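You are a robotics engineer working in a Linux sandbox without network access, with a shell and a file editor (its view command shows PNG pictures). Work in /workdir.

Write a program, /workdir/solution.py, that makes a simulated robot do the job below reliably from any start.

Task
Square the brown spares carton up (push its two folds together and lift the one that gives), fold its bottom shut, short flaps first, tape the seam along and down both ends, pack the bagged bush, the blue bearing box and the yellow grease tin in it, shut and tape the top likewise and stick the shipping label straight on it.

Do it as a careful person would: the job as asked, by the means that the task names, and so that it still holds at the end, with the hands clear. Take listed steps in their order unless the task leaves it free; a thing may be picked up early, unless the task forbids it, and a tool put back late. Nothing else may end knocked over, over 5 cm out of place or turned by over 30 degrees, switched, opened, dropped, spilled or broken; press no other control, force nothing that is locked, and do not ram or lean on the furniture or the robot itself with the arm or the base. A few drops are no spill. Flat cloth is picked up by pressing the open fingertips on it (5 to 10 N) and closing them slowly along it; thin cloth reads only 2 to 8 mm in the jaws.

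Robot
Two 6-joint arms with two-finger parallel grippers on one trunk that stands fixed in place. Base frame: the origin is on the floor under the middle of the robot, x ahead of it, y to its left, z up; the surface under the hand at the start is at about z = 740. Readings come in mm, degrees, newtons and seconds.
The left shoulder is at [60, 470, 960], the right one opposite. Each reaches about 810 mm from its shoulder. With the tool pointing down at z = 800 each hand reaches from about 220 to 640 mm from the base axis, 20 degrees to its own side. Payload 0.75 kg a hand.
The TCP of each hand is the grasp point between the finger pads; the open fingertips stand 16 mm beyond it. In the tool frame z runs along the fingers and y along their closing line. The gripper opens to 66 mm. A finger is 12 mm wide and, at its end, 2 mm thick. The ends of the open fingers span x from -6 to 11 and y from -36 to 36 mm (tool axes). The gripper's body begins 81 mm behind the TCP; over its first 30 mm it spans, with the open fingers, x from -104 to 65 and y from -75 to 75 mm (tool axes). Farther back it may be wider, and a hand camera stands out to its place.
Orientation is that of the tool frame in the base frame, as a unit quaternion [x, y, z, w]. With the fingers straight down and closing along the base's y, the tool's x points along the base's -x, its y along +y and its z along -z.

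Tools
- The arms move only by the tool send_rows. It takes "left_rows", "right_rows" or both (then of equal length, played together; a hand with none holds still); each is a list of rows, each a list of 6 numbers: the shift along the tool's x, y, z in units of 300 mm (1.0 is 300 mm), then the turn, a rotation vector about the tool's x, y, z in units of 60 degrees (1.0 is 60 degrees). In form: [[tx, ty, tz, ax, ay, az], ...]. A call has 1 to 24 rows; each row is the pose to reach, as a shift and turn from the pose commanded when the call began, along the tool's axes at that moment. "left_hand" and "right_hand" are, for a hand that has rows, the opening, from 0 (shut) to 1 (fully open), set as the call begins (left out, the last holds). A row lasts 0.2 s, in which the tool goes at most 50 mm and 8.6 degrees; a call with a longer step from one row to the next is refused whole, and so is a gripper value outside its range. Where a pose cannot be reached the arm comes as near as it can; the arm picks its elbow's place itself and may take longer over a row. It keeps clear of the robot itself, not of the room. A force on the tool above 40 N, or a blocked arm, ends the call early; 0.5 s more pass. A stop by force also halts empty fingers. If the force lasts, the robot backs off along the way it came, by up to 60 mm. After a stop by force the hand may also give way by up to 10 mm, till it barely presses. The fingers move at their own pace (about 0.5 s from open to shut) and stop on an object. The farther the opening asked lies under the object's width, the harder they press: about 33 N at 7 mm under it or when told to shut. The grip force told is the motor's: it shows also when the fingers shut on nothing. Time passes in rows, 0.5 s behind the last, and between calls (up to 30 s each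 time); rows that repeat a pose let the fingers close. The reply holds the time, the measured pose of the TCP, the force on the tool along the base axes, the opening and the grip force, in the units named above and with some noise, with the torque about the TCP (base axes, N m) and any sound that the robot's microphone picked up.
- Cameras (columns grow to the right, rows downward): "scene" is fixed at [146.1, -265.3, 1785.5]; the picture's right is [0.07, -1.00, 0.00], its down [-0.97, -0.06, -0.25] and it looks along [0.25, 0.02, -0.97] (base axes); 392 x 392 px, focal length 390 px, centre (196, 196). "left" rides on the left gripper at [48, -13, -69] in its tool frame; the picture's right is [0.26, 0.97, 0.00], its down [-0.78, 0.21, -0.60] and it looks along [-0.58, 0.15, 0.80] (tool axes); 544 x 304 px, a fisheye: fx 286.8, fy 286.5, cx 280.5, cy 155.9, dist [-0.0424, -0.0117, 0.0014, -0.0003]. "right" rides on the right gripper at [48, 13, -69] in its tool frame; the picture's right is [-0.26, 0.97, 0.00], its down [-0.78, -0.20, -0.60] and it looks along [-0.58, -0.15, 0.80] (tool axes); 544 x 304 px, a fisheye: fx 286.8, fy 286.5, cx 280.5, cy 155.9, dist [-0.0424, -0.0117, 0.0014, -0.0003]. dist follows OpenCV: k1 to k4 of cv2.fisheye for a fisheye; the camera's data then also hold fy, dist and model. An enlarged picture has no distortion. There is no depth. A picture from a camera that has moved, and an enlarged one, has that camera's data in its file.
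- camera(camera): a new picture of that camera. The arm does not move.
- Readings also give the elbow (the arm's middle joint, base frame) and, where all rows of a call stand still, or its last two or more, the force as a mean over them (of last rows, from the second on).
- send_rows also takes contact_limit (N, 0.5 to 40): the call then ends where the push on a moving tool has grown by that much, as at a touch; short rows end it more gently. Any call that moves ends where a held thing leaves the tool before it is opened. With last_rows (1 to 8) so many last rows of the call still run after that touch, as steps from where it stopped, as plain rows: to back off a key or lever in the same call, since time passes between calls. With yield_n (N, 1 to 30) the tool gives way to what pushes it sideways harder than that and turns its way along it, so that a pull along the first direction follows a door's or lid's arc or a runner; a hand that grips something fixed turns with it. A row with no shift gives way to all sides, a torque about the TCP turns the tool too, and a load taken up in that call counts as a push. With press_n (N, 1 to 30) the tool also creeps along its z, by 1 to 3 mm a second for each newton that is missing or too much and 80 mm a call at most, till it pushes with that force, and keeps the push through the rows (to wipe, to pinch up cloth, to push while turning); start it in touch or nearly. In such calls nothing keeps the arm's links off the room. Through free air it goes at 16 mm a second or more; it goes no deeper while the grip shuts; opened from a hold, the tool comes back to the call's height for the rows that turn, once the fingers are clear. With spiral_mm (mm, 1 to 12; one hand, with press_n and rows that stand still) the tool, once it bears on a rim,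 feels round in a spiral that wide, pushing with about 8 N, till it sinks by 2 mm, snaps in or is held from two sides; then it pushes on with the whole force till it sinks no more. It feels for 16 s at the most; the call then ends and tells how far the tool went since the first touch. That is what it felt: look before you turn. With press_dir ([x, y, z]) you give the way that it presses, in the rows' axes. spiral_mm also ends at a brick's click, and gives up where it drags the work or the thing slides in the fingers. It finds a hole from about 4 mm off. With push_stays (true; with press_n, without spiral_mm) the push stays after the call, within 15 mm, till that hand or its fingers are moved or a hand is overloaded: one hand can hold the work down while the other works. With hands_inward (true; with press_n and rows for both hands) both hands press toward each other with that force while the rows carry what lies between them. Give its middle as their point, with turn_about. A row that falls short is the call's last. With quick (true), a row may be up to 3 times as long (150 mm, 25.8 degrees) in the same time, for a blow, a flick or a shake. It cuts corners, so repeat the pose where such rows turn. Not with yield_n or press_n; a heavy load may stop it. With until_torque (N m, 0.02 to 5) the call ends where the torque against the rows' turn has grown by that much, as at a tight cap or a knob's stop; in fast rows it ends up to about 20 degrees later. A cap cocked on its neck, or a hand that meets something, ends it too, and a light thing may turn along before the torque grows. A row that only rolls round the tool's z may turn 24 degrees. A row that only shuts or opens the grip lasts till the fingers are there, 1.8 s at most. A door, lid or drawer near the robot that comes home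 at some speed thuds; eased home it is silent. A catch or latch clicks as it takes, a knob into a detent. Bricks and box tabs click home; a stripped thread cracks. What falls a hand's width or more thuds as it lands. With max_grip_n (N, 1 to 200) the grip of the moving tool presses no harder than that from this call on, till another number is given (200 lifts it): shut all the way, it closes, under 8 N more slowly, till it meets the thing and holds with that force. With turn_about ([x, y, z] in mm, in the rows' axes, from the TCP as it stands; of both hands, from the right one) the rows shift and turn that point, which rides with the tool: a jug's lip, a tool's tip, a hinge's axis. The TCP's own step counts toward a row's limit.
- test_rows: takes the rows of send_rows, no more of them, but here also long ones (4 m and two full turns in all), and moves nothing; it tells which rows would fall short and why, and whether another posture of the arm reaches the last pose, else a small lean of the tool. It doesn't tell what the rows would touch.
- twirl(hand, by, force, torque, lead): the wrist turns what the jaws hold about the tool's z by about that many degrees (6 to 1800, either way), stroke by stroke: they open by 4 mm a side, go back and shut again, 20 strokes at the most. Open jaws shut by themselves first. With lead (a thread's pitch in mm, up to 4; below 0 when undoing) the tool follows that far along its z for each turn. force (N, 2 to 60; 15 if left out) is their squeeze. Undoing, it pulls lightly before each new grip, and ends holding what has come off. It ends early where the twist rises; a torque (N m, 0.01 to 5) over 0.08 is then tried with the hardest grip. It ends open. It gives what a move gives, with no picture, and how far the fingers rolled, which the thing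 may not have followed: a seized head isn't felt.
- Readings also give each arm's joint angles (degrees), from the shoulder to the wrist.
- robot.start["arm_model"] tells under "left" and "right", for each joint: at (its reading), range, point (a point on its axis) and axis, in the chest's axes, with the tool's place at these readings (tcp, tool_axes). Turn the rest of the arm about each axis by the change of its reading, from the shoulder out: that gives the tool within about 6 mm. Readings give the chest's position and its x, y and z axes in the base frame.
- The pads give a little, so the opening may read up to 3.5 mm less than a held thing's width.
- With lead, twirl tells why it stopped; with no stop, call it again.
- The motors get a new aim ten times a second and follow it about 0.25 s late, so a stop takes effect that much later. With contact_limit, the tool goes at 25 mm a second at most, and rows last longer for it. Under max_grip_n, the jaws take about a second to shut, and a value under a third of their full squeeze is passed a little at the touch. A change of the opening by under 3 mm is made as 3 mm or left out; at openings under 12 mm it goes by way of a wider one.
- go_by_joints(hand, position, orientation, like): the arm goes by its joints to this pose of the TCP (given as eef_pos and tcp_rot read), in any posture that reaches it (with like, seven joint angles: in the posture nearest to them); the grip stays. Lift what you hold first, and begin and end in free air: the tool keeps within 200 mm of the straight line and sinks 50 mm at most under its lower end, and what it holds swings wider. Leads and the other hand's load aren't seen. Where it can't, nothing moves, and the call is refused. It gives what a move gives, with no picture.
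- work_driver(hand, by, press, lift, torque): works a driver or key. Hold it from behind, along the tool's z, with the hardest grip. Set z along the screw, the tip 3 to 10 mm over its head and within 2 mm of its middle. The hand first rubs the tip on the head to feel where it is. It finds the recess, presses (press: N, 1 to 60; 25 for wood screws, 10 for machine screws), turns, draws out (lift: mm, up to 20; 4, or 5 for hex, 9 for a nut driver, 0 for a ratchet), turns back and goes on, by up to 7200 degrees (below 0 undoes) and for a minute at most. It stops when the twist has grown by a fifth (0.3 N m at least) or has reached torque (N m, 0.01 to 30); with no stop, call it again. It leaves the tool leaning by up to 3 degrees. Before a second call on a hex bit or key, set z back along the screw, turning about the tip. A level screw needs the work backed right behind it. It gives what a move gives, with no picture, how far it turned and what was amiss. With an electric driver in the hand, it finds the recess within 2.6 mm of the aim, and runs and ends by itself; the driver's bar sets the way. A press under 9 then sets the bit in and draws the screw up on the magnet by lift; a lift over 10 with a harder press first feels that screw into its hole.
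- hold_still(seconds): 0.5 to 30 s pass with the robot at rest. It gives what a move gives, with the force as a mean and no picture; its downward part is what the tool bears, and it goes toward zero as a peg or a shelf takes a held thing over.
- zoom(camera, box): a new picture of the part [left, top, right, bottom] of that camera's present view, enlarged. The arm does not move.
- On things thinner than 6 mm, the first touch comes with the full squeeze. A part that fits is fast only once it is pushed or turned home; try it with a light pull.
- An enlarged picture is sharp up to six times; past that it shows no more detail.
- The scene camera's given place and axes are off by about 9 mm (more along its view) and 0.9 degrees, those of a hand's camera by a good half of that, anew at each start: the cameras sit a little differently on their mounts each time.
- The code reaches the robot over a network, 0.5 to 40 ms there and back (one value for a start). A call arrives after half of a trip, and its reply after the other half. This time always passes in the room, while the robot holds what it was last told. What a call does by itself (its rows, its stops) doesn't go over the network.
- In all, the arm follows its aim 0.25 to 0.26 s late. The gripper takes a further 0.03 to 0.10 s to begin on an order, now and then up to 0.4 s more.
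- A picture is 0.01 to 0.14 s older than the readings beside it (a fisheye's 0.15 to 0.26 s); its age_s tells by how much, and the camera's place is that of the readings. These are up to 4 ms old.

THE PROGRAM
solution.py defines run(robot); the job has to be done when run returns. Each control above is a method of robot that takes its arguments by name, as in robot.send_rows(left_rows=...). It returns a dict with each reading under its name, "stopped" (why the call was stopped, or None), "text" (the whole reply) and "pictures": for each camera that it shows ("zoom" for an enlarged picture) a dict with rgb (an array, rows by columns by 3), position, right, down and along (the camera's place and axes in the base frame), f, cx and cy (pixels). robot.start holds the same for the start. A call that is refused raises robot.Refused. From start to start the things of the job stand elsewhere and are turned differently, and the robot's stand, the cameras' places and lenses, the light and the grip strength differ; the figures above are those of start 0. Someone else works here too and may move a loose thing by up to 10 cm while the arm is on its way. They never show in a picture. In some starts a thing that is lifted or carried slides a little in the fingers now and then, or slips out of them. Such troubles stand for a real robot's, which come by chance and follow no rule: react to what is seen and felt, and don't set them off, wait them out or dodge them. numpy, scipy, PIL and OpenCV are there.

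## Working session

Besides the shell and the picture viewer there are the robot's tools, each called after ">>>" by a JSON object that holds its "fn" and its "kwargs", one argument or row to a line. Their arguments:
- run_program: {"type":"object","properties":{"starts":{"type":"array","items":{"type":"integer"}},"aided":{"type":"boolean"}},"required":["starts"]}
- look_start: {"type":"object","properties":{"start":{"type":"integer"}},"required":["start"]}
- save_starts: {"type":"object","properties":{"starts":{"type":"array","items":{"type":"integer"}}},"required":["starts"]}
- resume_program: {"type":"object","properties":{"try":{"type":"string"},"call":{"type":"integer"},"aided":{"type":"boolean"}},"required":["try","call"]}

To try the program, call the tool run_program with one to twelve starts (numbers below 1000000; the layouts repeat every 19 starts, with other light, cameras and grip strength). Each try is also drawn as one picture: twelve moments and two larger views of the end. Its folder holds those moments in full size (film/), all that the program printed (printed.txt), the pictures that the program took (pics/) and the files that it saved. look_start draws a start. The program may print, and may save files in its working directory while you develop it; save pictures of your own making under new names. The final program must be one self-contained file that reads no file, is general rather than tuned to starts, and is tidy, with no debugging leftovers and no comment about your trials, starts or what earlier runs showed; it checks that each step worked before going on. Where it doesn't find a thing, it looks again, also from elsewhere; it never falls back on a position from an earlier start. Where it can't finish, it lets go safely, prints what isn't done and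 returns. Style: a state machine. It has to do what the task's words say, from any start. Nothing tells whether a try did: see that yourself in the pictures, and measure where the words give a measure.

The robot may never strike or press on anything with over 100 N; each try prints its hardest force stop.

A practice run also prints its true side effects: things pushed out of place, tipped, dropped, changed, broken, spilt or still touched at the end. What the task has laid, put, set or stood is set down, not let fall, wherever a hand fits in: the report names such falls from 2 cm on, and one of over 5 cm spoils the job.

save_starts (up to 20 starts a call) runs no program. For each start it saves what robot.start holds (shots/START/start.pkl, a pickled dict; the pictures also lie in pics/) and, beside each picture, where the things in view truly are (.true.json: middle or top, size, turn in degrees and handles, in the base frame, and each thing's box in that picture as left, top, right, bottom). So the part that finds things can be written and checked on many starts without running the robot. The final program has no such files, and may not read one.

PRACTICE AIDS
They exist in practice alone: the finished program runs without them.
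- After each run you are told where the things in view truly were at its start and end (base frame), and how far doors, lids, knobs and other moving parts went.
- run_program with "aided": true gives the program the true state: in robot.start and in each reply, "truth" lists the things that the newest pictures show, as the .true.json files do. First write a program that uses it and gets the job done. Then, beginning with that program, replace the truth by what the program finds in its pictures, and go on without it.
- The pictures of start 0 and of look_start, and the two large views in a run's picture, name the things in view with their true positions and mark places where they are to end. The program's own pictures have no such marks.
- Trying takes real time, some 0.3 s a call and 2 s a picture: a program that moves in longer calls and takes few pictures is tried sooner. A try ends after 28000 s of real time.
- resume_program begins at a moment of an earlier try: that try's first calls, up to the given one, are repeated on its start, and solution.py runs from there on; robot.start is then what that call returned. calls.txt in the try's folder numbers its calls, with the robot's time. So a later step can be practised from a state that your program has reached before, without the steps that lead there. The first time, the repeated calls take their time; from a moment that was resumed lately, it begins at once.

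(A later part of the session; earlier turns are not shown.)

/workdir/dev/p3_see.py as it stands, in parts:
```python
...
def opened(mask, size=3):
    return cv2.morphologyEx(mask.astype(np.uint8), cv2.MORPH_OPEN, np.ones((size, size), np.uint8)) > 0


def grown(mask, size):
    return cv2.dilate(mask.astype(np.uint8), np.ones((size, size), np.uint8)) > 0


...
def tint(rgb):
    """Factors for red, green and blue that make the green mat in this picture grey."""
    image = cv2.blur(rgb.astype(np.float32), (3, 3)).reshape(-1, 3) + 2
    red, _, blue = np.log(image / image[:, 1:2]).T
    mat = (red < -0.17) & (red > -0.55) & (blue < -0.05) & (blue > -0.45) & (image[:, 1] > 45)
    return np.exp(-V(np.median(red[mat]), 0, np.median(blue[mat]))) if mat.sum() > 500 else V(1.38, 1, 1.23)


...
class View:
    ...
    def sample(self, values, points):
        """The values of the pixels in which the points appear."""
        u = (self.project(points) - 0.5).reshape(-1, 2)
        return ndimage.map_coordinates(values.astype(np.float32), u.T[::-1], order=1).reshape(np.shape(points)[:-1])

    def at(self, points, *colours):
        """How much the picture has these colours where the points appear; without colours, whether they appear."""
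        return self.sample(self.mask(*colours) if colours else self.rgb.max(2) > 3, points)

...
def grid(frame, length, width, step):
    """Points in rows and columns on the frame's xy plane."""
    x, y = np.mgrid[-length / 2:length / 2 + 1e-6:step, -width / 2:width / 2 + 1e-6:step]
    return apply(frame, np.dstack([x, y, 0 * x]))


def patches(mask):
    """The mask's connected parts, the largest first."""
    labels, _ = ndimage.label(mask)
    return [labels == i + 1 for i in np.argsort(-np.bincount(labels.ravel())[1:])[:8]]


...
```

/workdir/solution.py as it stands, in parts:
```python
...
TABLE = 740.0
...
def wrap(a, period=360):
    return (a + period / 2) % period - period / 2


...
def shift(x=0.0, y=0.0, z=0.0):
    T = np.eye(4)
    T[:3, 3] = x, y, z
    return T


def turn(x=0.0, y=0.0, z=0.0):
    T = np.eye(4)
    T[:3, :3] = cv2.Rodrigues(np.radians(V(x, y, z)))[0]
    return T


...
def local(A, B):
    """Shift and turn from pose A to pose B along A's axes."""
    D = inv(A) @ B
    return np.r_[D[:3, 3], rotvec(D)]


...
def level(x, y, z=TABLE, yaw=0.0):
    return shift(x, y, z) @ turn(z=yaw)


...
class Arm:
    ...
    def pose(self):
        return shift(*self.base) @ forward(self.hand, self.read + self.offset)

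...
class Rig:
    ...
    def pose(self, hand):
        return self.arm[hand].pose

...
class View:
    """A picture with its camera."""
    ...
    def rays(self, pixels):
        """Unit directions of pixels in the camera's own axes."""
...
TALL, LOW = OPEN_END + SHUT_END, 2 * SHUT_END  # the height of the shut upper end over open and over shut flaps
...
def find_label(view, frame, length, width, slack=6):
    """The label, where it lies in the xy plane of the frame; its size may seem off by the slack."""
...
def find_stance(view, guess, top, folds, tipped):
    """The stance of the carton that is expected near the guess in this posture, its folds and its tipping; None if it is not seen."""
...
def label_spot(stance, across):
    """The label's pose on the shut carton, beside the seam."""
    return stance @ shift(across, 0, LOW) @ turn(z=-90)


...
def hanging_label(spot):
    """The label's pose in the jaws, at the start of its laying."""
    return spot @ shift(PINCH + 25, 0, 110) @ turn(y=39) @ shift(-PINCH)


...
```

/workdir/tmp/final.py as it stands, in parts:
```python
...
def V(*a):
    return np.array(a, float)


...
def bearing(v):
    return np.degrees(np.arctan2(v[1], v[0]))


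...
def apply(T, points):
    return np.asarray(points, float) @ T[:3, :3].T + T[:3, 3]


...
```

View /workdir/tmp/l224.png

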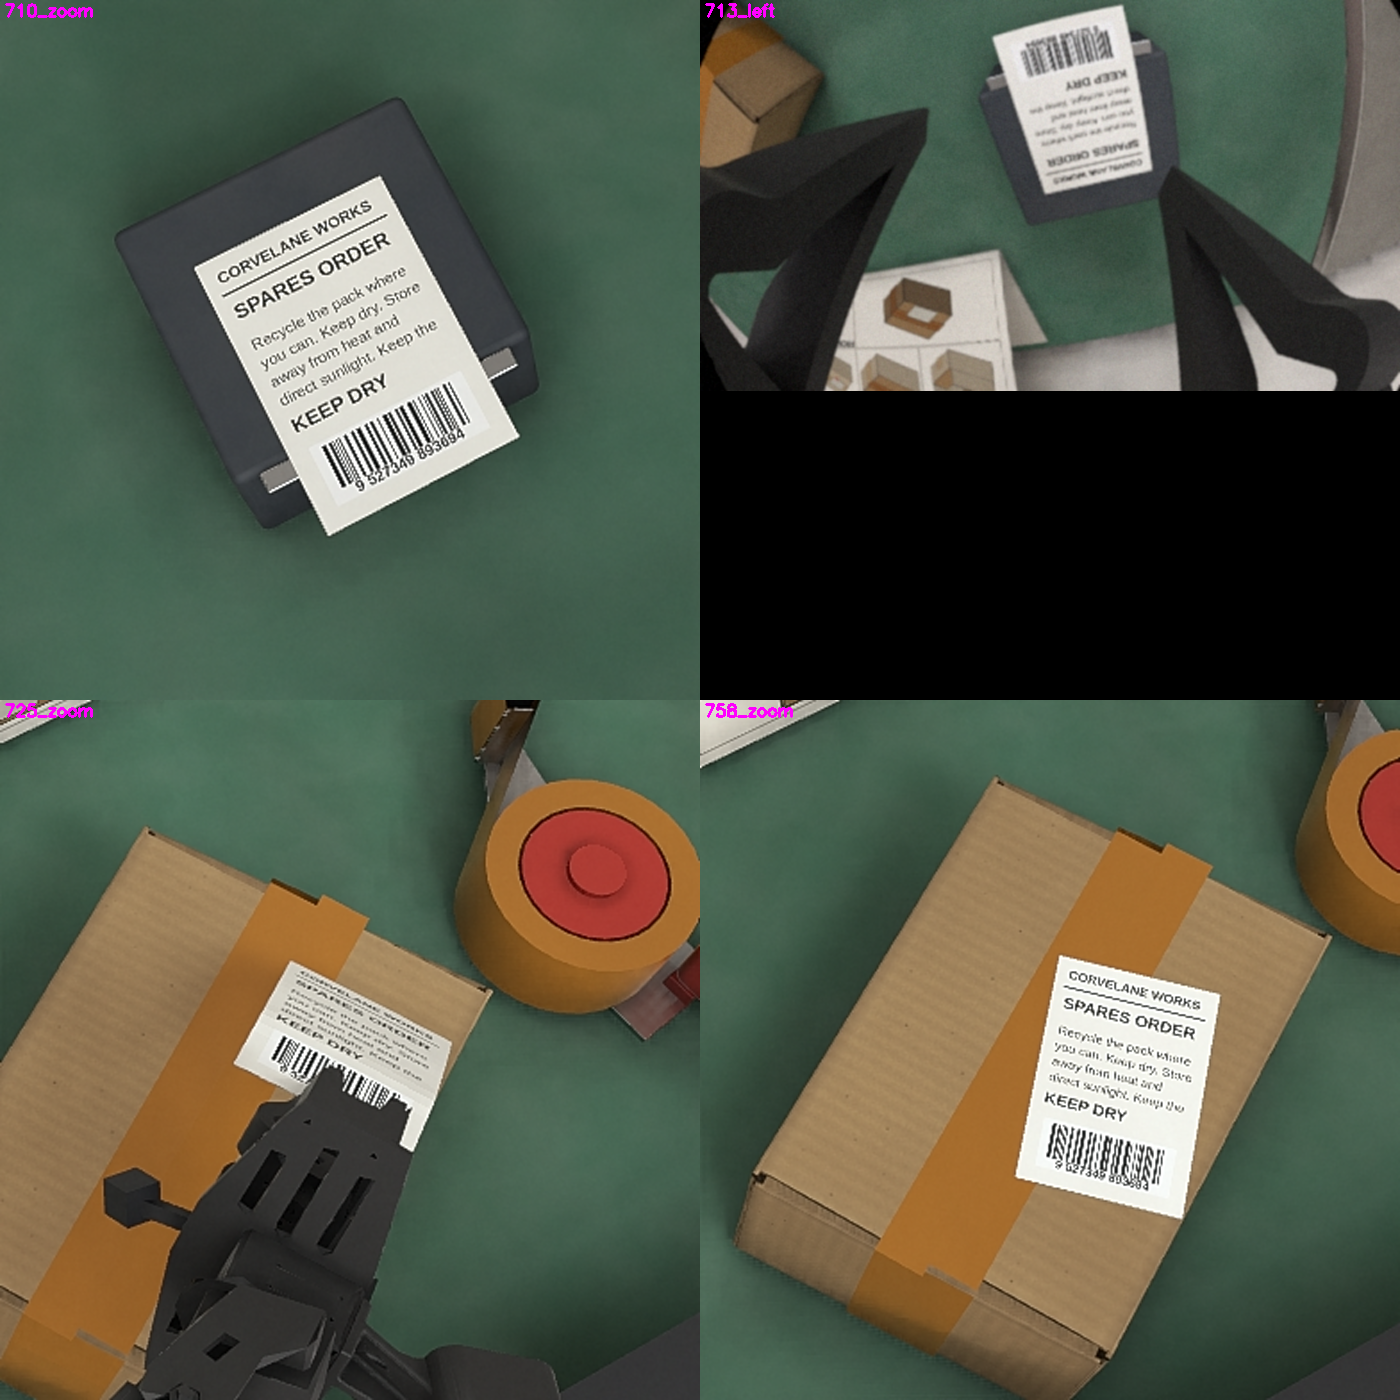

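```bash
cd /workdir; cat > tmp/hang.py <<'E'
import cv2,glob,numpy as np,os
ims=[]
for r in sorted(glob.glob('runs/109_start*'))+sorted(glob.glob('runs/106_start*')):
    fs=sorted(glob.glob(r+'/pics/*.png'),key=lambda f:int(os.path.basename(f).split('_')[0]))
    k=[i for i,f in enumerate(fs) if f.endswith('left.png')][-1]
    if k+1>=len(fs): continue
    im=cv2.resize(cv2.imread(fs[k+1]),(300,300),interpolation=cv2.INTER_AREA)
    cv2.putText(im,r[-3:],(4,20),0,0.7,(255,0,255),2); ims.append(im)
while len(ims)%6: ims.append(np.zeros_like(ims[0]))
cv2.imwrite('tmp/hang.png',np.vstack([np.hstack(ims[i:i+6]) for i in range(0,len(ims),6)]))
E
python3 tmp/hang.py; grep -n "def label_spot" -B14 -A85 solution.py
```

```text
2021-    rig.move({hand: [shift(z=max(height, -3)) @ way[2]] * 4}, grip={hand: rig.width(hand) + 10})
2022-    rig.move({hand: [shift(z=15) @ way[1], way[0]]}, step=20)
2023-
2024-
2025-# ---------------------------------------------------------------- the label
2026-
2027-PINCH = -45.0  # where the jaws take the label's free end
2028-
2029-
2030-def feeder_blocks(label):
2031-    """The feeder, and the label as low as its free end may be brushed down."""
2032-    return [block(label @ shift(26, 0, -FEEDER_HEIGHT / 2), 118, 120, FEEDER_HEIGHT), block(label @ shift(z=-8), *LABEL, 4)]
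2033-
2034-
2035:def label_spot(stance, across):
2036-    """The label's pose on the shut carton, beside the seam."""
2037-    return stance @ shift(across, 0, LOW) @ turn(z=-90)
2038-
2039-
2040-def label_pinch(label, x, z, flip, aside, pitch):
2041-    """The fingertips at x and z from the label's pinched spot, one over the other; they bend the label, but do not twist it."""
2042-    return label @ shift(PINCH + x, 0, z) @ turn(y=pitch) @ turn(z=aside) @ tips_at(V(0, 0, 0), X, flip * Z)
2043-
2044-
2045-def peeling_way(label, *hold):
2046-    return [label_pinch(label, x, z, *hold) for x, z in ((-32, 70), (-32, 0), (0, 0), (-15, 25), (-65, 80), (-65, 170))]
2047-
2048-
2049-def laying_way(label, *hold):
2050-    return [label_pinch(label, x, z, *hold, pitch) for x, z, pitch in
2051-            ((25, 110, 25), (25, 60, 25), (15, 35, 25), (8, 12, 27), (8, 17, 27), (-25, 17, 27), (-85, 80, 27))]
2052-
2053-
2054-def plan_label(arm, label, stance, blocks):
2055-    """The cost, the hold, the place across the seam and the first joints of the least awkward way to bring the label to the carton."""
2056-    def make(flip, aside, pitch, across):
2057-        return peeling_way(label, flip, aside, pitch) + laying_way(label_spot(stance, across), flip, aside)[:2]
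2058-
2059-    options = itertools.product((1, -1), (0, -12, -24, -36), (25, 37, 49), (41, -41))
2060-    return best_of(arm, make, options, blocks + [carton_block(stance, LOW)], 28,
2061-                   lambda flip, aside, pitch, across: (pitch - 25) ** 2 / 8 - aside)
2062-
2063-
2064-def hanging_label(spot):
2065-    """The label's pose in the jaws, at the start of its laying."""
2066-    return spot @ shift(PINCH + 25, 0, 110) @ turn(y=39) @ shift(-PINCH)
2067-
2068-
2069-def peel_label(rig, way):
2070-    rig.move({'left': way[1]}, step=20, grip={'left': 28})
2071-    rig.settle(['left'])
2072-    rig.move({'left': way[2]}, step=8)
2073-    with suppress(Trouble):  # a label that shifts between the shutting jaws counts as a lost load
2074-        rig.grip({'left': 0}, 5)
2075-    rig.move({'left': way[3]}, step=6, grip={'left': 0})
2076-    rig.move({'left': way[4]}, step=10)
2077-    rig.move({'left': way[5]}, step=25)
2078-
2079-
2080-def dab_at(label, x, z, lean, flip):
2081-    """The right fingertips over a line across the label."""
2082-    return label @ tips_at(V(x, 0, z + 5 * sin(lean)), V(-sin(lean), 0, -cos(lean)), flip * Y)
2083-
2084-
2085-def dab(rig, label, x, *hold):
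2086-    """Press the label down with the right fingertips, and keep them there."""
2087-    if rig.arm['right'].push.any():
2088-        rig.move({'right': shift(z=15) @ rig.aim('right')}, step=8, push={'right': NO_PUSH})
2089-    rig.move({'right': dab_at(label, x, 16, *hold)}, step=20)
2090-    rig.move({'right': dab_at(label, x, 0, *hold)}, step=6)
2091-    rig.stay(['right'], push={'right': -8 * Z})
2092-
2093-
2094-# ---------------------------------------------------------------- the job
2095-
2096-LOOKOUTS = [V(x, y, TABLE) for x, y in ((350, 170), (380, -620), (520, 120), (330, -60), (500, -380), (300, -780), (300, 300))]
2097-STEEP = [V(0, 0, -1), V(0.15, 0.1, -1)]
2098-FROM_ABOVE = [V(0, 0, -1), V(0.4, 0, -1), V(0.3, 0.5, -1), V(0.3, -0.5, -1)]
2099-STEPS = ['square the carton', 'shut and tape its bottom', *(f'pack the {name}' for name in ITEMS), 'shut and tape its top', 'stick the label on']
2100-TRIES, VISITS = 5, 20  # within a step: the most troubles in a state, and the most times that it is entered
2101-
2102-
2103-class Job:
2104-    """The state machine: each state looks, acts, checks and returns the next state."""
2105-
2106-    def __init__(self, robot):
2107-        self.rig = Rig(robot)
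2108-        self.calibrated = False
2109-        self.done, self.visits, self.troubles, self.troubled = set(), Counter(), Counter(), False
2110-        self.table = self.label = self.gun = None
2111-        self.leaflet, self.feeder, self.items = [], [], {}
2112-        self.place, self.angle, self.slide = None, FLAT, None  # the lying carton, and how far it is to slide in the squaring
2113-        self.stance, self.work = None, None  # the squared carton, and where it should stand
2114-        self.top, self.folds, self.tipped = TALL, np.zeros(4), -90  # the height and the flaps of the end that is next, and its tipping
2115-        self.gun_home, self.gun_goal, self.then = None, None, None  # where the gun lay at first, where it is due, and what follows that
2116-        self.stroke = None  # while the gun is in the hand: where it was taken, its transit and its lean on the last wall
2117-        self.held = None  # hand, name and way back of a thing to pack
2118-        self.moved = None  # the thing that was last taken
2119-        self.label_hold = None
2120-        self.strips = self.regrips = 0  # strips of tape on this seam, and grips on the gun in a row that would not do
```

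View /workdir/tmp/hang.png

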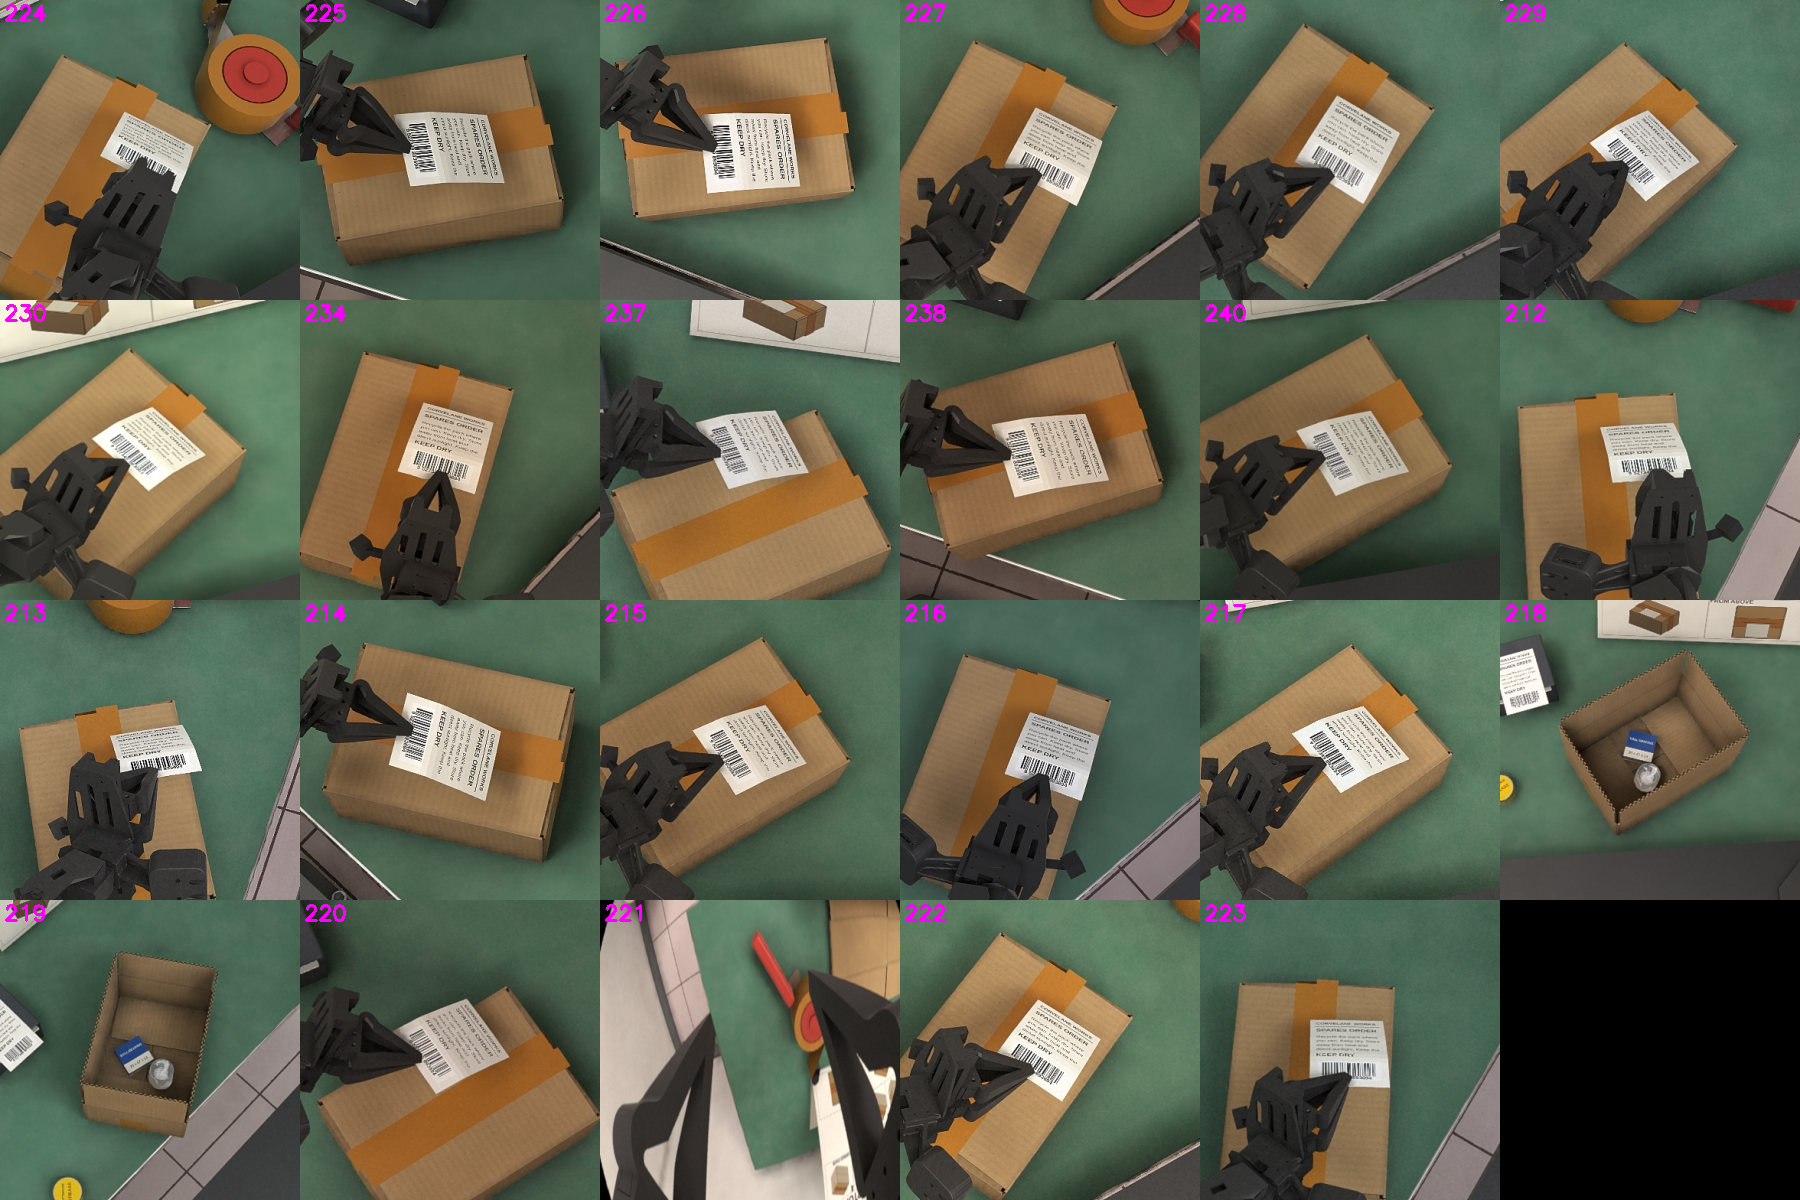

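```bash
cd /workdir; grep -n "^class View" -A75 solution.py; grep -n "    def look" -A32 solution.py; grep -n "^def local" -A6 solution.py; grep -n "^def level" -A6 solution.py; grep -n "^def rectangle" -A10 solution.py;  grep -n "^def grid" -A8 solution.py; grep -n "^LABEL\|^LOW\|^TABLE\|LABEL =\|LOW =" solution.py; cat runs/109_start224/pics/725_zoom.json; echo; cat runs/109_start224/pics/758_zoom.json; cat dev/dry.py | head -60
```

```text
421:class View:
422-    """A picture with its camera."""
423-
424-    def __init__(self, data, balance=1.0):
425-        self.rgb, self.balance = data['rgb'], balance
426-        self.pose = shift(*data['position'])
427-        self.pose[:3, :3] = Rotation.from_matrix(np.column_stack([data[k] for k in ('right', 'down', 'along')])).as_matrix()
428-        self.f = V(data['f'], data.get('fy', data['f']))
429-        self.centre = V(data['cx'], data['cy'])
430-        self.dist = data.get('dist')
431-
432-    def bend(self, angle):
433-        return 1 + sum(k * angle ** (2 * i + 2) for i, k in enumerate(self.dist))
434-
435-    def project(self, points):
436-        p = apply(inv(self.pose), points)
437-        r = norm(p[..., :2], axis=-1, keepdims=True) + 1e-9
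438-        angle = np.minimum(np.arctan2(r, p[..., 2:]), 1.4)
439-        return self.centre + self.f * p[..., :2] / r * (np.tan(angle) if self.dist is None else angle * self.bend(angle))
440-
441-    def rays(self, pixels):
442-        """Unit directions of pixels in the camera's own axes."""
443-        xy = (np.asarray(pixels, float) - self.centre) / self.f
444-        r = norm(xy, axis=-1, keepdims=True) + 1e-9
445-        angle = np.arctan(r)
446-        if self.dist is not None:
447-            for _ in range(9):
448-                angle = r / self.bend(np.minimum(angle, 1.4))
449-        return np.concatenate([xy / r * np.sin(angle), np.cos(angle)], -1)
450-
451-    @cached_property
452-    def image(self):
453-        return (cv2.GaussianBlur(self.rgb.astype(np.float32), (0, 0), 0.7) + 2) * self.balance
454-
455-    @cached_property
456-    def masks(self):
457-        level = self.image[..., 1]
458-        red, blue = np.log(self.image[..., 0] / level), np.log(self.image[..., 2] / level)
459-        hues = {name: (red > c[0]) & (red < c[1]) & (blue > c[2]) & (blue < c[3]) for name, c in COLOURS.items()}
460-        table = (hues['mat'] | hues['card']) & (level > 30)
461-        usual = np.median(level[table]) if table.mean() > 0.03 else 110
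462-        masks = {name: hue & (level > COLOURS[name][4] * usual) for name, hue in hues.items()}
463-        return dict(masks, bright=(level > 0.6 * usual) & ~masks['mat'] & ~masks['card'])
464-
465-    def mask(self, *colours):
466-        return np.any([self.masks[name] for name in colours], axis=0)
467-
468-    def sample(self, values, points):
469-        """The values of the pixels in which the points appear."""
470-        u = (self.project(points) - 0.5).reshape(-1, 2)
471-        return ndimage.map_coordinates(values.astype(np.float32), u.T[::-1], order=1).reshape(np.shape(points)[:-1])
472-
473-    def at(self, points, *colours):
474-        """How much the picture has these colours where the points appear; without colours, whether they appear."""
475-        return self.sample(self.mask(*colours) if colours else self.rgb.max(2) > 3, points)
476-
477-    def outline(self, colours, ground=(), most=300):
478-        """Rays to the places where these colours meet those of the ground, or any other."""
479-        thing = opened(self.mask(*colours))
480-        ground = opened(self.mask(*ground)) if ground else ~ndimage.binary_fill_holes(thing)
481-        thing, ground = (cv2.GaussianBlur(mask.astype(np.float32), (0, 0), 1.5) for mask in (thing, ground))
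482-        return self.rays(crossings(thing - ground, (thing > 0.08) & (ground > 0.08), most))
483-
484-    def edges(self, where):
485-        """Rays to the places within the mask at which the picture changes steeply, whatever its colours."""
486-        gy, gx = np.gradient(cv2.GaussianBlur(np.log(self.image + 6).astype(np.float32), (0, 0), 1.3), axis=(0, 1))
487-        (gyy, gxy), gxx = np.gradient(gy, axis=(0, 1)), np.gradient(gx, axis=1)
488-        bend = (gx * gx * gxx + 2 * gx * gy * gxy + gy * gy * gyy).sum(2)
489-        return self.rays(crossings(bend, where & (norm(np.hypot(gx, gy), axis=2) > 0.045), 3000))
490-
491-    def card_outline(self, most=400):
492-        """Rays to the places where card meets the mat."""
493-        near = grown(opened(self.mask('card')), 7) & grown(opened(self.mask('mat')), 7)
494-        return self.rays(crossings(self.image[..., 0] - 1.33 * self.image[..., 1], near, most))
495-
496-    def misses(self, rays, pose, quads):
365:    def look(self, point, size):
366-        """An enlarged scene picture of about this many mm round a point."""
367-        whole = self.picture('scene', self.scene_given)
368-        half = min(size / 2 * whole.f[0] / norm(point - whole.pose[:3, 3]), whole.centre.min() - 1)
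369-        u = np.clip(whole.project(point), half, 2 * whole.centre - half)
370-        reply = self.robot.zoom(camera='scene', box=np.r_[u - half, u + half].tolist())
371-        return self.picture('scene', reply['pictures']['zoom'])
372-
373-
374-# ---------------------------------------------------------------- pictures
375-
376-LENS = {hand: facing(V(47.8, 12.8 * s, -69.4), V(-0.578, -0.153 * s, 0.802), V(-0.775, -0.206 * s, -0.597))
377-        for hand, s in SIGN.items()}
378-SIGHT = {hand: unit(LENS[hand][:3, 2] + V(0.25, 0, 0.1)) for hand in HANDS}  # where the fingers hide least
379-WIDE_SIGHT = {hand: unit(LENS[hand][:3, 2] + V(0.12, 0, 0.05)) for hand in HANDS}  # with more of the picture all round
380-
381-
382-def remount(on_tool, mount):
383-    return shift(*(on_tool[:3, 3] + mount[:3])) @ turn(*mount[3:]) @ shift(*-on_tool[:3, 3]) @ on_tool
384-
385-
386-def opened(mask, size=3):
387-    return cv2.morphologyEx(mask.astype(np.uint8), cv2.MORPH_OPEN, np.ones((size, size), np.uint8)) > 0
388-
389-
390-def grown(mask, size):
391-    return cv2.dilate(mask.astype(np.uint8), np.ones((size, size), np.uint8)) > 0
392-
393-
394-def crossings(score, where, most):
395-    """Some of the sub-pixel places at which the score changes its sign."""
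396-    found = []
397-    for axis in (0, 1):
66:def local(A, B):
67-    """Shift and turn from pose A to pose B along A's axes."""
68-    D = inv(A) @ B
69-    return np.r_[D[:3, 3], rotvec(D)]
70-
71-
72-def apply(T, points):
85:def level(x, y, z=TABLE, yaw=0.0):
86-    return shift(x, y, z) @ turn(z=yaw)
87-
88-
89-def heading(T):
90-    return bearing(T[:2, 0])
91-
513:def rectangle(points):
514-    """Middle, size and turn (within 45 degrees) of the least rectangle round points in a plane."""
515-    middle, size, yaw = cv2.minAreaRect(points[:, :2].astype(np.float32))
516-    return V(*middle), V(*size)[::1 if abs(wrap(yaw, 180)) <= 45 else -1], wrap(yaw, 90)
517-
518-
519-def outside(rays, quads):
520-    """Angle by which each ray from the origin misses the union of the quads; below 0 inside."""
521-    normals = np.cross(quads, np.roll(quads, -1, 1))
522-    normals /= norm(normals, axis=2, keepdims=True) + 1e-12
523-    middle = quads.mean(1)
501:def grid(frame, length, width, step):
502-    """Points in rows and columns on the frame's xy plane."""
503-    x, y = np.mgrid[-length / 2:length / 2 + 1e-6:step, -width / 2:width / 2 + 1e-6:step]
504-    return apply(frame, np.dstack([x, y, 0 * x]))
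505-
506-
507-def patches(mask):
508-    """The mask's connected parts, the largest first."""
509-    labels, _ = ndimage.label(mask)
16:TABLE = 740.0
557:TALL, LOW = OPEN_END + SHUT_END, 2 * SHUT_END  # the height of the shut upper end over open and over shut flaps
611:TABLE_TOP, TRUNK = block(shift(400, 0, TABLE - 500), 3000, 3000, 1000), block(shift(-72, 0, 800), 500, 1210, 64)
917:LABEL, FEEDER_HEIGHT = V(114, 76), 75.0
{"position": [128.3, 203.8, 1765.3], "right": [-0.4914, -0.8709, 0.0], "down": [-0.8096, 0.4568, -0.3686], "along": [0.321, -0.1811, -0.9296], "f": 1235.1, "cx": -165.2, "cy": 262.2, "age_s": 0.099}
{"position": [128.3, 203.8, 1765.3], "right": [-0.4914, -0.8709, 0.0], "down": [-0.8096, 0.4568, -0.3686], "along": [0.321, -0.1811, -0.9296], "f": 1199.8, "cx": -74.1, "cy": 227.2, "age_s": 0.099}# dry.py start[,start..] [v] : solution.py against a kinematic mock and a make-believe world
import sys,pickle,os,numpy as np,json
os.environ['OMP_NUM_THREADS']='1'
def go(S,verbose):
    os.makedirs(f'/workdir/tmp/dry{S}',exist_ok=True); os.chdir(f'/workdir/tmp/dry{S}')
    ns={'__name__':'x'}; exec(compile(open('/workdir/solution.py').read(),'solution.py','exec'),ns); globals().update({k:v for k,v in ns.items() if k!='__name__'})
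    st=pickle.load(open(f'/workdir/shots/{S}/start.pkl','rb')); T=pickle.load(open('/workdir/dev/layouts.pkl','rb'))[S]
    c=T['brown spares carton']; W=dict(place=V(*c['centre'][:2],c['yaw']+90))
    def rel(n,d,yaw): return T.get(n) or dict(centre=[W['place'][0]+d[0],W['place'][1]+d[1]],yaw=yaw)
    g=rel('red tape gun',(29,-421),10); W['gun']=level(*g['centre'][:2],GUN_LEVEL,g['yaw'])@shift(38,10)
    l=T['shipping label']; Lb=level(*l['centre'],l['yaw']+90)
    lf=rel('carton leaflet',(389,-105),-90); LF=level(*lf['centre'][:2],TABLE,lf['yaw']+90)
    for n in ITEMS: W[n]=level(*T[n]['centre'][:2],TABLE,wrap(T[n]['yaw'],90)*(n==BOX))
    class Mock:
        class Refused(Exception): pass
        def __init__(s): s.start=st; s.t=0; s.q={h:np.delete(V(*st[h+'_joint angles']),2) for h in HANDS}; s.n=0; s.w={h:66 for h in HANDS}
        def rep(s,**k):
            r={'t':s.t,'stopped':None,'text':'','pictures':dict(st['pictures'],zoom=st['pictures']['scene'])}; s.n+=1
            for h in HANDS:
                r[h+'_joint angles']=np.insert(s.q[h]+sag(s.q[h]),2,0).tolist(); r[h+'_force']=[0,0,0]; r[h+'_torque']=[0,0,0]; r[h+'_grip_width']=s.w[h]; r[h+'_eef_pos']=forward(h,s.q[h])[:3,3]
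            return r
        def send_rows(s,**k):
            for h in HANDS:
                if h+'_hand' in k: s.w[h]=66*k[h+'_hand']
                if h+'_rows' in k:
                    T0=forward(h,s.q[h]); n=len(k[h+'_rows'])
                    for r in k[h+'_rows']:
                        qs=inverse(h,T0@small(V(*r)*np.repeat([300,60],3)))
                        q=min(qs,key=lambda q:np.abs(q-s.q[h]).sum())
                        if np.abs(q-s.q[h]).max()>25: ns['say']('BIG STEP',s.n,h,s.q[h].round(),q.round())
                        s.q[h]=q
            s.t+=0.2*n+0.5; return s.rep()
        def go_by_joints(s,hand,like,**k): s.q[hand]=np.delete(V(*like),2); s.t+=2.5; return s.rep()
        def __getattr__(s,k): return lambda **kw:s.rep()
    J=ns['Job']; ex=ns['expect']
    def expect(c,t):
        if any(w in t for w in('reach','clear way','no room','suits','no way')): ex(c,t)
    def drag(rig,place,goal,blocks,f=ns['drag_flat']): goal=f(rig,place,goal,blocks); W['place']=goal+V(2,-2,0.5); return goal
    def carry(s,hand,name,target,f=J.carry): f(s,hand,name,target); W[name]=target
    def release_gun(rig,gun,grip=GRIP,f=ns['release_gun']): f(rig,gun,grip); W['gun']=gun
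    def pop(rig,flat,f=ns['pop_open']):
        with suppress(Trouble): f(rig,flat)
        return flat@shift(y=8)
    def crease(rig,stance,*a,f=ns['crease_short_flap']): f(rig,stance,*a); W['drift']=level(4,-2,0,2.5)
    def stance(v,guess,top,folds,tipped): return guess@W.pop("drift",np.eye(4)),folds,tipped
    def table(views):
        return V([W['edge'],-900],[W['edge']+650,-900],[W['edge']+650,max(280,*[W[n][1,3]+50 for n in ITEMS])],[W['edge'],max(280,*[W[n][1,3]+50 for n in ITEMS])])
    W['edge']=W['place'][0]-190
    ns.update(expect=expect,drag_flat=drag,release_gun=release_gun,pop_open=pop,crease_short_flap=crease,PICS=False,CACHE=False,CK=[],calibrate=lambda *a:None,find_table=table,flat_carton=lambda v:W['place'],
        find_leaflet=lambda v,l:[apply(LF,V(-96,y,0))[:2] for y in range(-220,221,20)],find_gun=lambda v,t:W['gun'],find_item=lambda v,n,*a,**k:W[n],gun_in_hand=lambda v,t,g:g,
        find_label=lambda v,f,*a:Lb if abs(f[2,3]-815)<1 else f,find_tube=lambda v,p,a:V(*p,85),find_stance=stance,find_packed=lambda v,n,s:W[n] if in_carton(W[n]) else None,spot_red=lambda v,t:apply(W['gun'],GUN_MIDDLE),taped=lambda *a:1,save=lambda *a:None)
    J.carry=carry; ns['Stroke'].felt=lambda s,side:5.2
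    exec(open('/workdir/dev/drypatch.py').read(),ns,dict(W=W))
    m=Mock(); ns['run'](m); ns['LOG'].close(); L=open('log.txt').read().splitlines()
    keys=('CHOSE drag','ASTRAY','LABEL plan','WHY','TROUBLE','END','PLAN','ASIDE','BIG','STANCE plan','Trace','  File','NUDGE')
    return '\n'.join(['---- %d'%S]+[l[:200] for l in L if (verbose and not l.startswith('#')) or l.startswith(keys) or 'Error' in l])
if __name__=='__main__':
    from multiprocessing import Pool
    import io,contextlib
    Ss=list(range(19)) if sys.argv[1]=='all' else [int(s) for s in sys.argv[1].split(',')]
```

```bash
cd /workdir; grep -n "    def picture" -A14 solution.py; grep -n "balance" solution.py | head -20; cat > tmp/hangfit.py <<'E'
import sys,glob,os,json,cv2,numpy as np
os.environ['OMP_NUM_THREADS']='1'
src=sys.argv[1] if len(sys.argv)>1 else 'solution.py'
exec(open(src).read())
def load(f,bal=1.0):
    d=json.load(open(f[:-3]+'json')); d['rgb']=cv2.imread(f)[...,::-1].copy(); return View(d,bal)
def case(r):
    fs=sorted(glob.glob(r+'/pics/*.png'),key=lambda f:int(os.path.basename(f).split('_')[0]))
    ks=[i for i,f in enumerate(fs) if f.endswith('left.png')]
    if not ks: return None
    k=ks[-1]
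    if k+3>=len(fs) or not fs[k+1].endswith('zoom.png'): return None
    end=load(fs[k+3]); im=end.image
    # white balance from the label
    g=im[...,1]; w=(im.min(2)>0.8*np.percentile(im.min(2),99.5))
    bal=np.median(im[w][:,1])/np.median(im[w],axis=0)*np.array([1.0,1,0.96])
    end=load(fs[k+3],bal); hang=load(fs[k+1],bal)
    c=end.pose[:3,3]; ray=end.pose[:3,:3]@end.rays([np.array(end.rgb.shape[1::-1])/2])[0]
    p=c+ray*(TABLE+LOW-c[2])/ray[2]
    best=None
    for yaw in (-30,0,30):
        s=find_stance(load(fs[k+2],bal),level(p[0],p[1],TABLE,yaw),LOW,np.full(4,90.),0)
        if s is not None and s[2]==0: best=s[0]; break
    if best is None: return None
    lab=find_label(end,best@shift(z=LOW)@turn(z=90),280,210)
    if lab is None: return None
    off=local(best@shift(z=LOW),lab)
    return r,fs[k+1],bal,best,off
if __name__=='__main__':
    import pickle
    from multiprocessing import Pool
    if not os.path.exists('tmp/hang.pkl'):
        rs=sorted(glob.glob('runs/109_start*'))+sorted(glob.glob('runs/106_start*'))
        with Pool(8) as P: C=[c for c in P.map(case,rs) if c]
        pickle.dump(C,open('tmp/hang.pkl','wb'))
    for r,f,bal,stance,off in pickle.load(open('tmp/hang.pkl','rb')):
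        hanging=hanging_label(label_spot(stance,41*np.sign(off[0])))
        seen=find_label(load(f,bal),hanging,220,180,18)
        print(r[-3:],'end x %.0f y %.0f skew %.1f'%(off[0],off[1],wrap(off[5],90)),None if seen is None else local(hanging,seen).round(1))
E
time python3 tmp/hangfit.py
```

```text
350:    def picture(self, camera, data):
351-        view = View(data, self.balance[camera])
352-        if camera == 'scene':
353-            seat = View(self.scene_given).pose
354-            view.pose = seat @ small(self.scene_mount) @ inv(seat) @ view.pose
355-        else:
356-            arm = self.arm[camera]
357-            view.on_tool = inv(forward(camera, arm.read)) @ view.pose
358-            view.joints = arm.read
359-            view.pose = arm.pose @ remount(view.on_tool, arm.mount)
360-        return view
361-
362-    def see(self, camera):
363-        return self.picture(camera, self.note(self.robot.camera(camera=camera))['pictures'][camera])
364-
231:        self.balance = {camera: tint(data['rgb']) for camera, data in robot.start['pictures'].items()}
351:        view = View(data, self.balance[camera])
424:    def __init__(self, data, balance=1.0):
425:        self.rgb, self.balance = data['rgb'], balance
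453:        return (cv2.GaussianBlur(self.rgb.astype(np.float32), (0, 0), 0.7) + 2) * self.balance
real	0m1.353s
user	0m2.048s
sys	0m0.184s
```

```bash
cd /workdir; rm tmp/hang.pkl; python3 - <<'E'
s=open('tmp/hangfit.py').read()
a=s.index("    # white balance"); b=s.index("    end=load(fs[k+3],bal)")
s=s[:a]+"    bal=tint(cv2.imread([f for f in fs if f.endswith('scene.png')][0])[...,::-1].copy())\n"+s[b:]
s=s.replace("if best is None: return None","if best is None: print(r,'no stance',p); return None").replace("if lab is None: return None","if lab is None: print(r,'no label'); return None")
s=s.replace("for yaw in (-30,0,30):","for yaw in (-30,0,30,-60):")
open('tmp/hangfit.py','w').write(s)
E
time python3 tmp/hangfit.py
```

```text
runs/106_start219 no stance [261.78414105  37.02350481 849.        ]
runs/106_start218 no stance [239.90224772  26.8795368  849.        ]
224 end x -37 y -1 skew 15.9 [  2.    5.8  -0.    0.    0.  -15.6]
225 end x -39 y -5 skew 2.2 [ 5.2  8.4  0.   0.  -0.   4.7]
226 end x -44 y 3 skew -3.3 [ 2.5 -0.6  0.   0.   0.   0.4]
227 end x -46 y -0 skew -2.4 [-3.3 -5.4 -0.   0.   0.   1.2]
228 end x -40 y -3 skew 3.0 [ 4.1  1.6  0.  -0.   0.   4.8]
229 end x -44 y -1 skew 0.4 [ 0.5  2.1  0.   0.  -0.   1. ]
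230 end x -37 y -7 skew 1.8 [14.4  8.2  0.   0.   0.   2.8]
234 end x -37 y -6 skew 0.7 [ 7.5  5.9  0.  -0.  -0.   0.4]
237 end x 41 y -8 skew 0.0 [9.7 7.2 0.  0.  0.  4.2]
238 end x -45 y -6 skew 1.4 [ 4.8 -0.7  0.   0.  -0.   4.1]
240 end x -42 y -6 skew 0.9 [ 8.   0.5  0.  -0.   0.   0.9]
212 end x -37 y -2 skew 0.8 [ 4.   5.5 -0.   0.  -0.  -0.8]
213 end x -43 y 7 skew -2.3 [-6.  -6.2 -0.   0.   0.   6.8]
214 end x -37 y -3 skew 2.5 [ 0.4  5.4  0.   0.  -0.   2.3]
215 end x -40 y -4 skew 3.4 [ 4.7  4.9  0.  -0.   0.   2.8]
216 end x -45 y -0 skew 0.5 [ 1.5 -2.7  0.   0.  -0.   0.6]
217 end x -35 y -7 skew 2.4 [ 9.6  5.   0.  -0.  -0.   2.9]
220 end x 43 y -10 skew 0.0 [13.9 10.1 -0.  -0.   0.   3.1]
222 end x -40 y 2 skew 1.9 [ 2.3  6.   0.  -0.   0.   2.6]
223 end x -44 y -1 skew 0.5 [-3.7  4.2  0.  -0.  -0.   3.1]
real	0m56.964s
user	1m50.560s
sys	0m0.219s
```

```bash
cd /workdir; cat > tmp/hang2.py <<'E'
import sys,pickle
sys.argv=sys.argv[:1]
exec(open('tmp/hangfit.py').read().split("if __name__")[0])
ims=[]
for r,f,bal,stance,off in pickle.load(open('tmp/hang.pkl','rb')):
    view=load(f,bal)
    hanging=hanging_label(label_spot(stance,41*np.sign(off[0])))
    seen=find_label(view,hanging,220,180,18)
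    points=grid(np.eye(4),200,140,1)
    white=ndimage.binary_fill_holes(grown(view.at(apply(hanging,points),'white')>0.4,3))
    part=patches(opened(white,24))[0]
    rows=V(*(row[on][[0,-1]] for row,on in zip(points,part) if on.any()))
    w=rows[:,1,1]-rows[:,0,1]
    full=rows[w>np.percentile(w,75)-4].mean(1)
    y1=bearing([1,np.polyfit(full[:,0],full[:,1],1)[0]])
    far=V(*(col[on][-1] for col,on in zip(points.transpose(1,0,2),part.T) if on.any()))[15:-15]
    y2=-bearing([1,np.polyfit(far[:,1],far[:,0],1)[0]])
    print(r[-3:],'skew %5.1f spine %5.1f full %5.1f (%d of %d, w %.0f) far %5.1f'%(wrap(off[5],90),local(hanging,seen)[5],y1,len(full),len(rows),np.percentile(w,75),y2))
    im=np.dstack([view.sample(view.rgb[...,c],apply(hanging,points)) for c in (2,1,0)]).astype(np.uint8).copy()
    im[part&~ndimage.binary_erosion(part)]=(255,0,255)
    cv2.putText(im,r[-3:],(2,12),0,0.45,(0,255,255),1); ims.append(im)
cv2.imwrite('tmp/h2.png',cv2.resize(np.vstack([np.hstack(ims[i:i+10]) for i in (0,10)]),None,fx=1.3,fy=1.3))
E
python3 tmp/hang2.py
```

```text
224 skew  15.9 spine -15.6 full   0.4 (87 of 134, w 80) far   2.2
225 skew   2.2 spine   4.7 full   4.2 (111 of 122, w 78) far   4.8
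226 skew  -3.3 spine   0.4 full   0.6 (107 of 124, w 80) far  -0.0
227 skew  -2.4 spine   1.2 full  -1.2 (108 of 132, w 80) far  -0.7
228 skew   3.0 spine   4.8 full   4.5 (113 of 130, w 80) far   5.8
229 skew   0.4 spine   1.0 full   1.1 (122 of 124, w 79) far   1.2
230 skew   1.8 spine   2.8 full   2.8 (124 of 130, w 80) far   3.1
234 skew   0.7 spine   0.4 full   0.4 (125 of 127, w 79) far   1.3
237 skew   0.0 spine   4.2 full   3.7 (116 of 127, w 79) far   3.2
238 skew   1.4 spine   4.1 full   3.7 (114 of 124, w 80) far   4.1
240 skew   0.9 spine   0.9 full   0.7 (120 of 124, w 79) far  -0.0
212 skew   0.8 spine  -0.8 full  -0.6 (109 of 129, w 80) far   0.7
213 skew  -2.3 spine   6.8 full  -0.1 (101 of 135, w 78) far   0.0
214 skew   2.5 spine   2.3 full   2.3 (117 of 121, w 79) far   1.5
215 skew   3.4 spine   2.8 full   2.8 (121 of 127, w 78) far   4.0
216 skew   0.5 spine   0.6 full   0.4 (118 of 124, w 77) far   0.6
217 skew   2.4 spine   2.9 full   2.9 (126 of 129, w 80) far   1.4
220 skew   0.0 spine   3.1 full   2.5 (112 of 127, w 79) far   3.8
222 skew   1.9 spine   2.6 full   2.3 (104 of 126, w 78) far   5.2
223 skew   0.5 spine   3.1 full   2.2 (104 of 131, w 79) far   5.9
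```

View /workdir/tmp/h2.png

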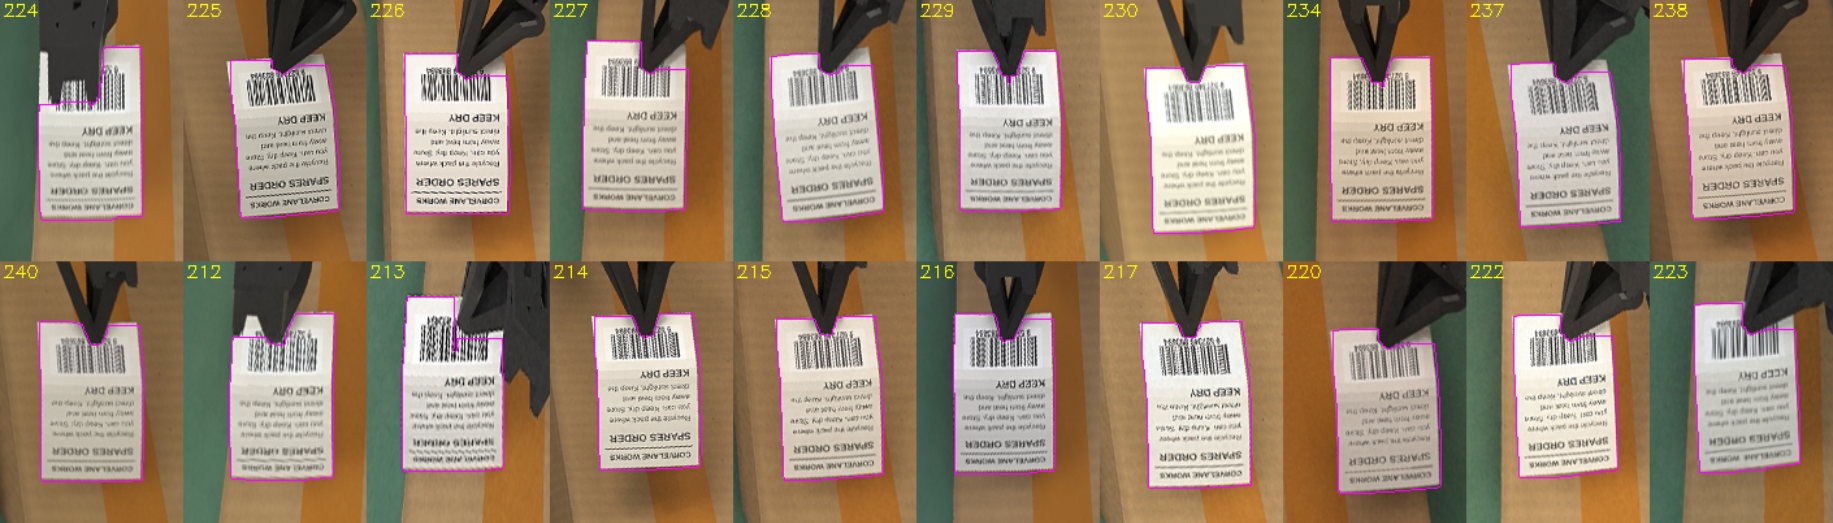

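```bash
cd /workdir; f=$(grep -l "the line between its long edges" dev/p[0-9]_*.py); echo $f; python3 - "$f" <<'E'
import sys
f=sys.argv[1]; s=open(f).read()
old="""        if step == 1:  # the line between its long edges tells its turn best
            spine = V(*(row[on][[0, -1]].mean(0) for row, on in zip(points, parts[0]) if on.any()))[18:-18]
"""
new="""        if step == 1:  # the line between its long edges tells its turn best, where the hand hides neither of them
            edges = V(*(row[on][[0, -1]] for row, on in zip(points, parts[0]) if on.any()))[18:-18]
            widths = edges[:, 1, 1] - edges[:, 0, 1]
            spine = edges[widths > np.percentile(widths, 75) - 4].mean(1)
"""
assert s.count(old)==1; open(f,'w').write(s.replace(old,new))
E
python3 dev/final.py tmp/new.py; diff solution.py tmp/new.py; python3 tmp/hangfit.py tmp/new.py
cat > tmp/same.py <<'E'
import sys,pickle
sys.argv=['x','tmp/new.py']
exec(open('tmp/hangfit.py').read().split("if __name__")[0])
for r,f,bal,stance,off in pickle.load(open('tmp/hang.pkl','rb')):
    fs=sorted(glob.glob(r+'/pics/*.png'),key=lambda f:int(os.path.basename(f).split('_')[0])); k=fs.index(f)
    lid=stance@shift(z=LOW); lab=find_label(load(fs[k+2],bal),lid@turn(z=90),280,210)
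    print(r[-3:],np.abs(local(lid,lab)-off).max().round(2),end='; ')
E
python3 tmp/same.py; echo; ls runs | sed 's/.*start//' | sort -n | uniq | tail -n 32 | tr '\n' ' '
```

```text
dev/p6_find.py
2694 lines
1089,1090c1089,1092
<         if step == 1:  # the line between its long edges tells its turn best
<             spine = V(*(row[on][[0, -1]].mean(0) for row, on in zip(points, parts[0]) if on.any()))[18:-18]
---
>         if step == 1:  # the line between its long edges tells its turn best, where the hand hides neither of them
>             edges = V(*(row[on][[0, -1]] for row, on in zip(points, parts[0]) if on.any()))[18:-18]
>             widths = edges[:, 1, 1] - edges[:, 0, 1]
>             spine = edges[widths > np.percentile(widths, 75) - 4].mean(1)
224 end x -37 y -1 skew 15.9 [ 2.  -0.5 -0.   0.   0.   0.3]
225 end x -39 y -5 skew 2.2 [ 5.2  8.4  0.   0.  -0.   4.7]
226 end x -44 y 3 skew -3.3 [ 2.5 -0.6  0.   0.   0.   0.4]
227 end x -46 y -0 skew -2.4 [-3.3 -4.7 -0.   0.   0.  -1.4]
228 end x -40 y -3 skew 3.0 [ 4.1  1.6  0.  -0.   0.   4.8]
229 end x -44 y -1 skew 0.4 [ 0.5  2.1  0.   0.  -0.   1. ]
230 end x -37 y -7 skew 1.8 [14.4  8.2  0.   0.   0.   2.8]
234 end x -37 y -6 skew 0.7 [ 7.5  5.9  0.  -0.  -0.   0.4]
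237 end x 41 y -8 skew 0.0 [9.7 7.2 0.  0.  0.  4.2]
238 end x -45 y -6 skew 1.4 [ 4.8 -0.7  0.   0.  -0.   4.1]
240 end x -42 y -6 skew 0.9 [ 8.   0.5  0.  -0.   0.   0.9]
212 end x -37 y -2 skew 0.8 [ 4.   5.5 -0.   0.  -0.  -0.8]
213 end x -43 y 7 skew -2.3 [-6.  -3.9 -0.  -0.   0.  -0.1]
214 end x -37 y -3 skew 2.5 [ 0.4  5.4  0.   0.  -0.   2.3]
215 end x -40 y -4 skew 3.4 [ 4.7  4.9  0.  -0.   0.   2.8]
216 end x -45 y -0 skew 0.5 [ 1.5 -2.7  0.   0.  -0.   0.6]
217 end x -35 y -7 skew 2.4 [ 9.6  5.   0.  -0.  -0.   2.9]
220 end x 43 y -10 skew 0.0 [13.9 10.1 -0.  -0.   0.   3.1]
222 end x -40 y 2 skew 1.9 [ 2.3  6.   0.  -0.   0.   2.6]
223 end x -44 y -1 skew 0.5 [-3.7  4.4  0.  -0.  -0.   2.4]
224 0.0; 225 0.0; 226 0.0; 227 0.0; 228 0.0; 229 0.0; 230 0.0; 234 0.0; 237 0.0; 238 0.0; 240 0.0; 212 0.0; 213 0.0; 214 0.0; 215 0.0; 216 0.0; 217 0.0; 220 0.0; 222 0.0; 223 0.0; 
203 204 205 206 207 208 209 210 211 212 213 214 215 216 217 218 219 220 221 222 223 224 225 226 227 228 229 230 234 237 238 240 
```

```bash
cd /workdir; cp tmp/new.py solution.py; mkdir -p old/dev_16; cp dev/p[0-9]_*.py solution.py old/dev_16/; python3 -c "import ast;ast.parse(open('solution.py').read());print('ok')"
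```

```text
ok
```

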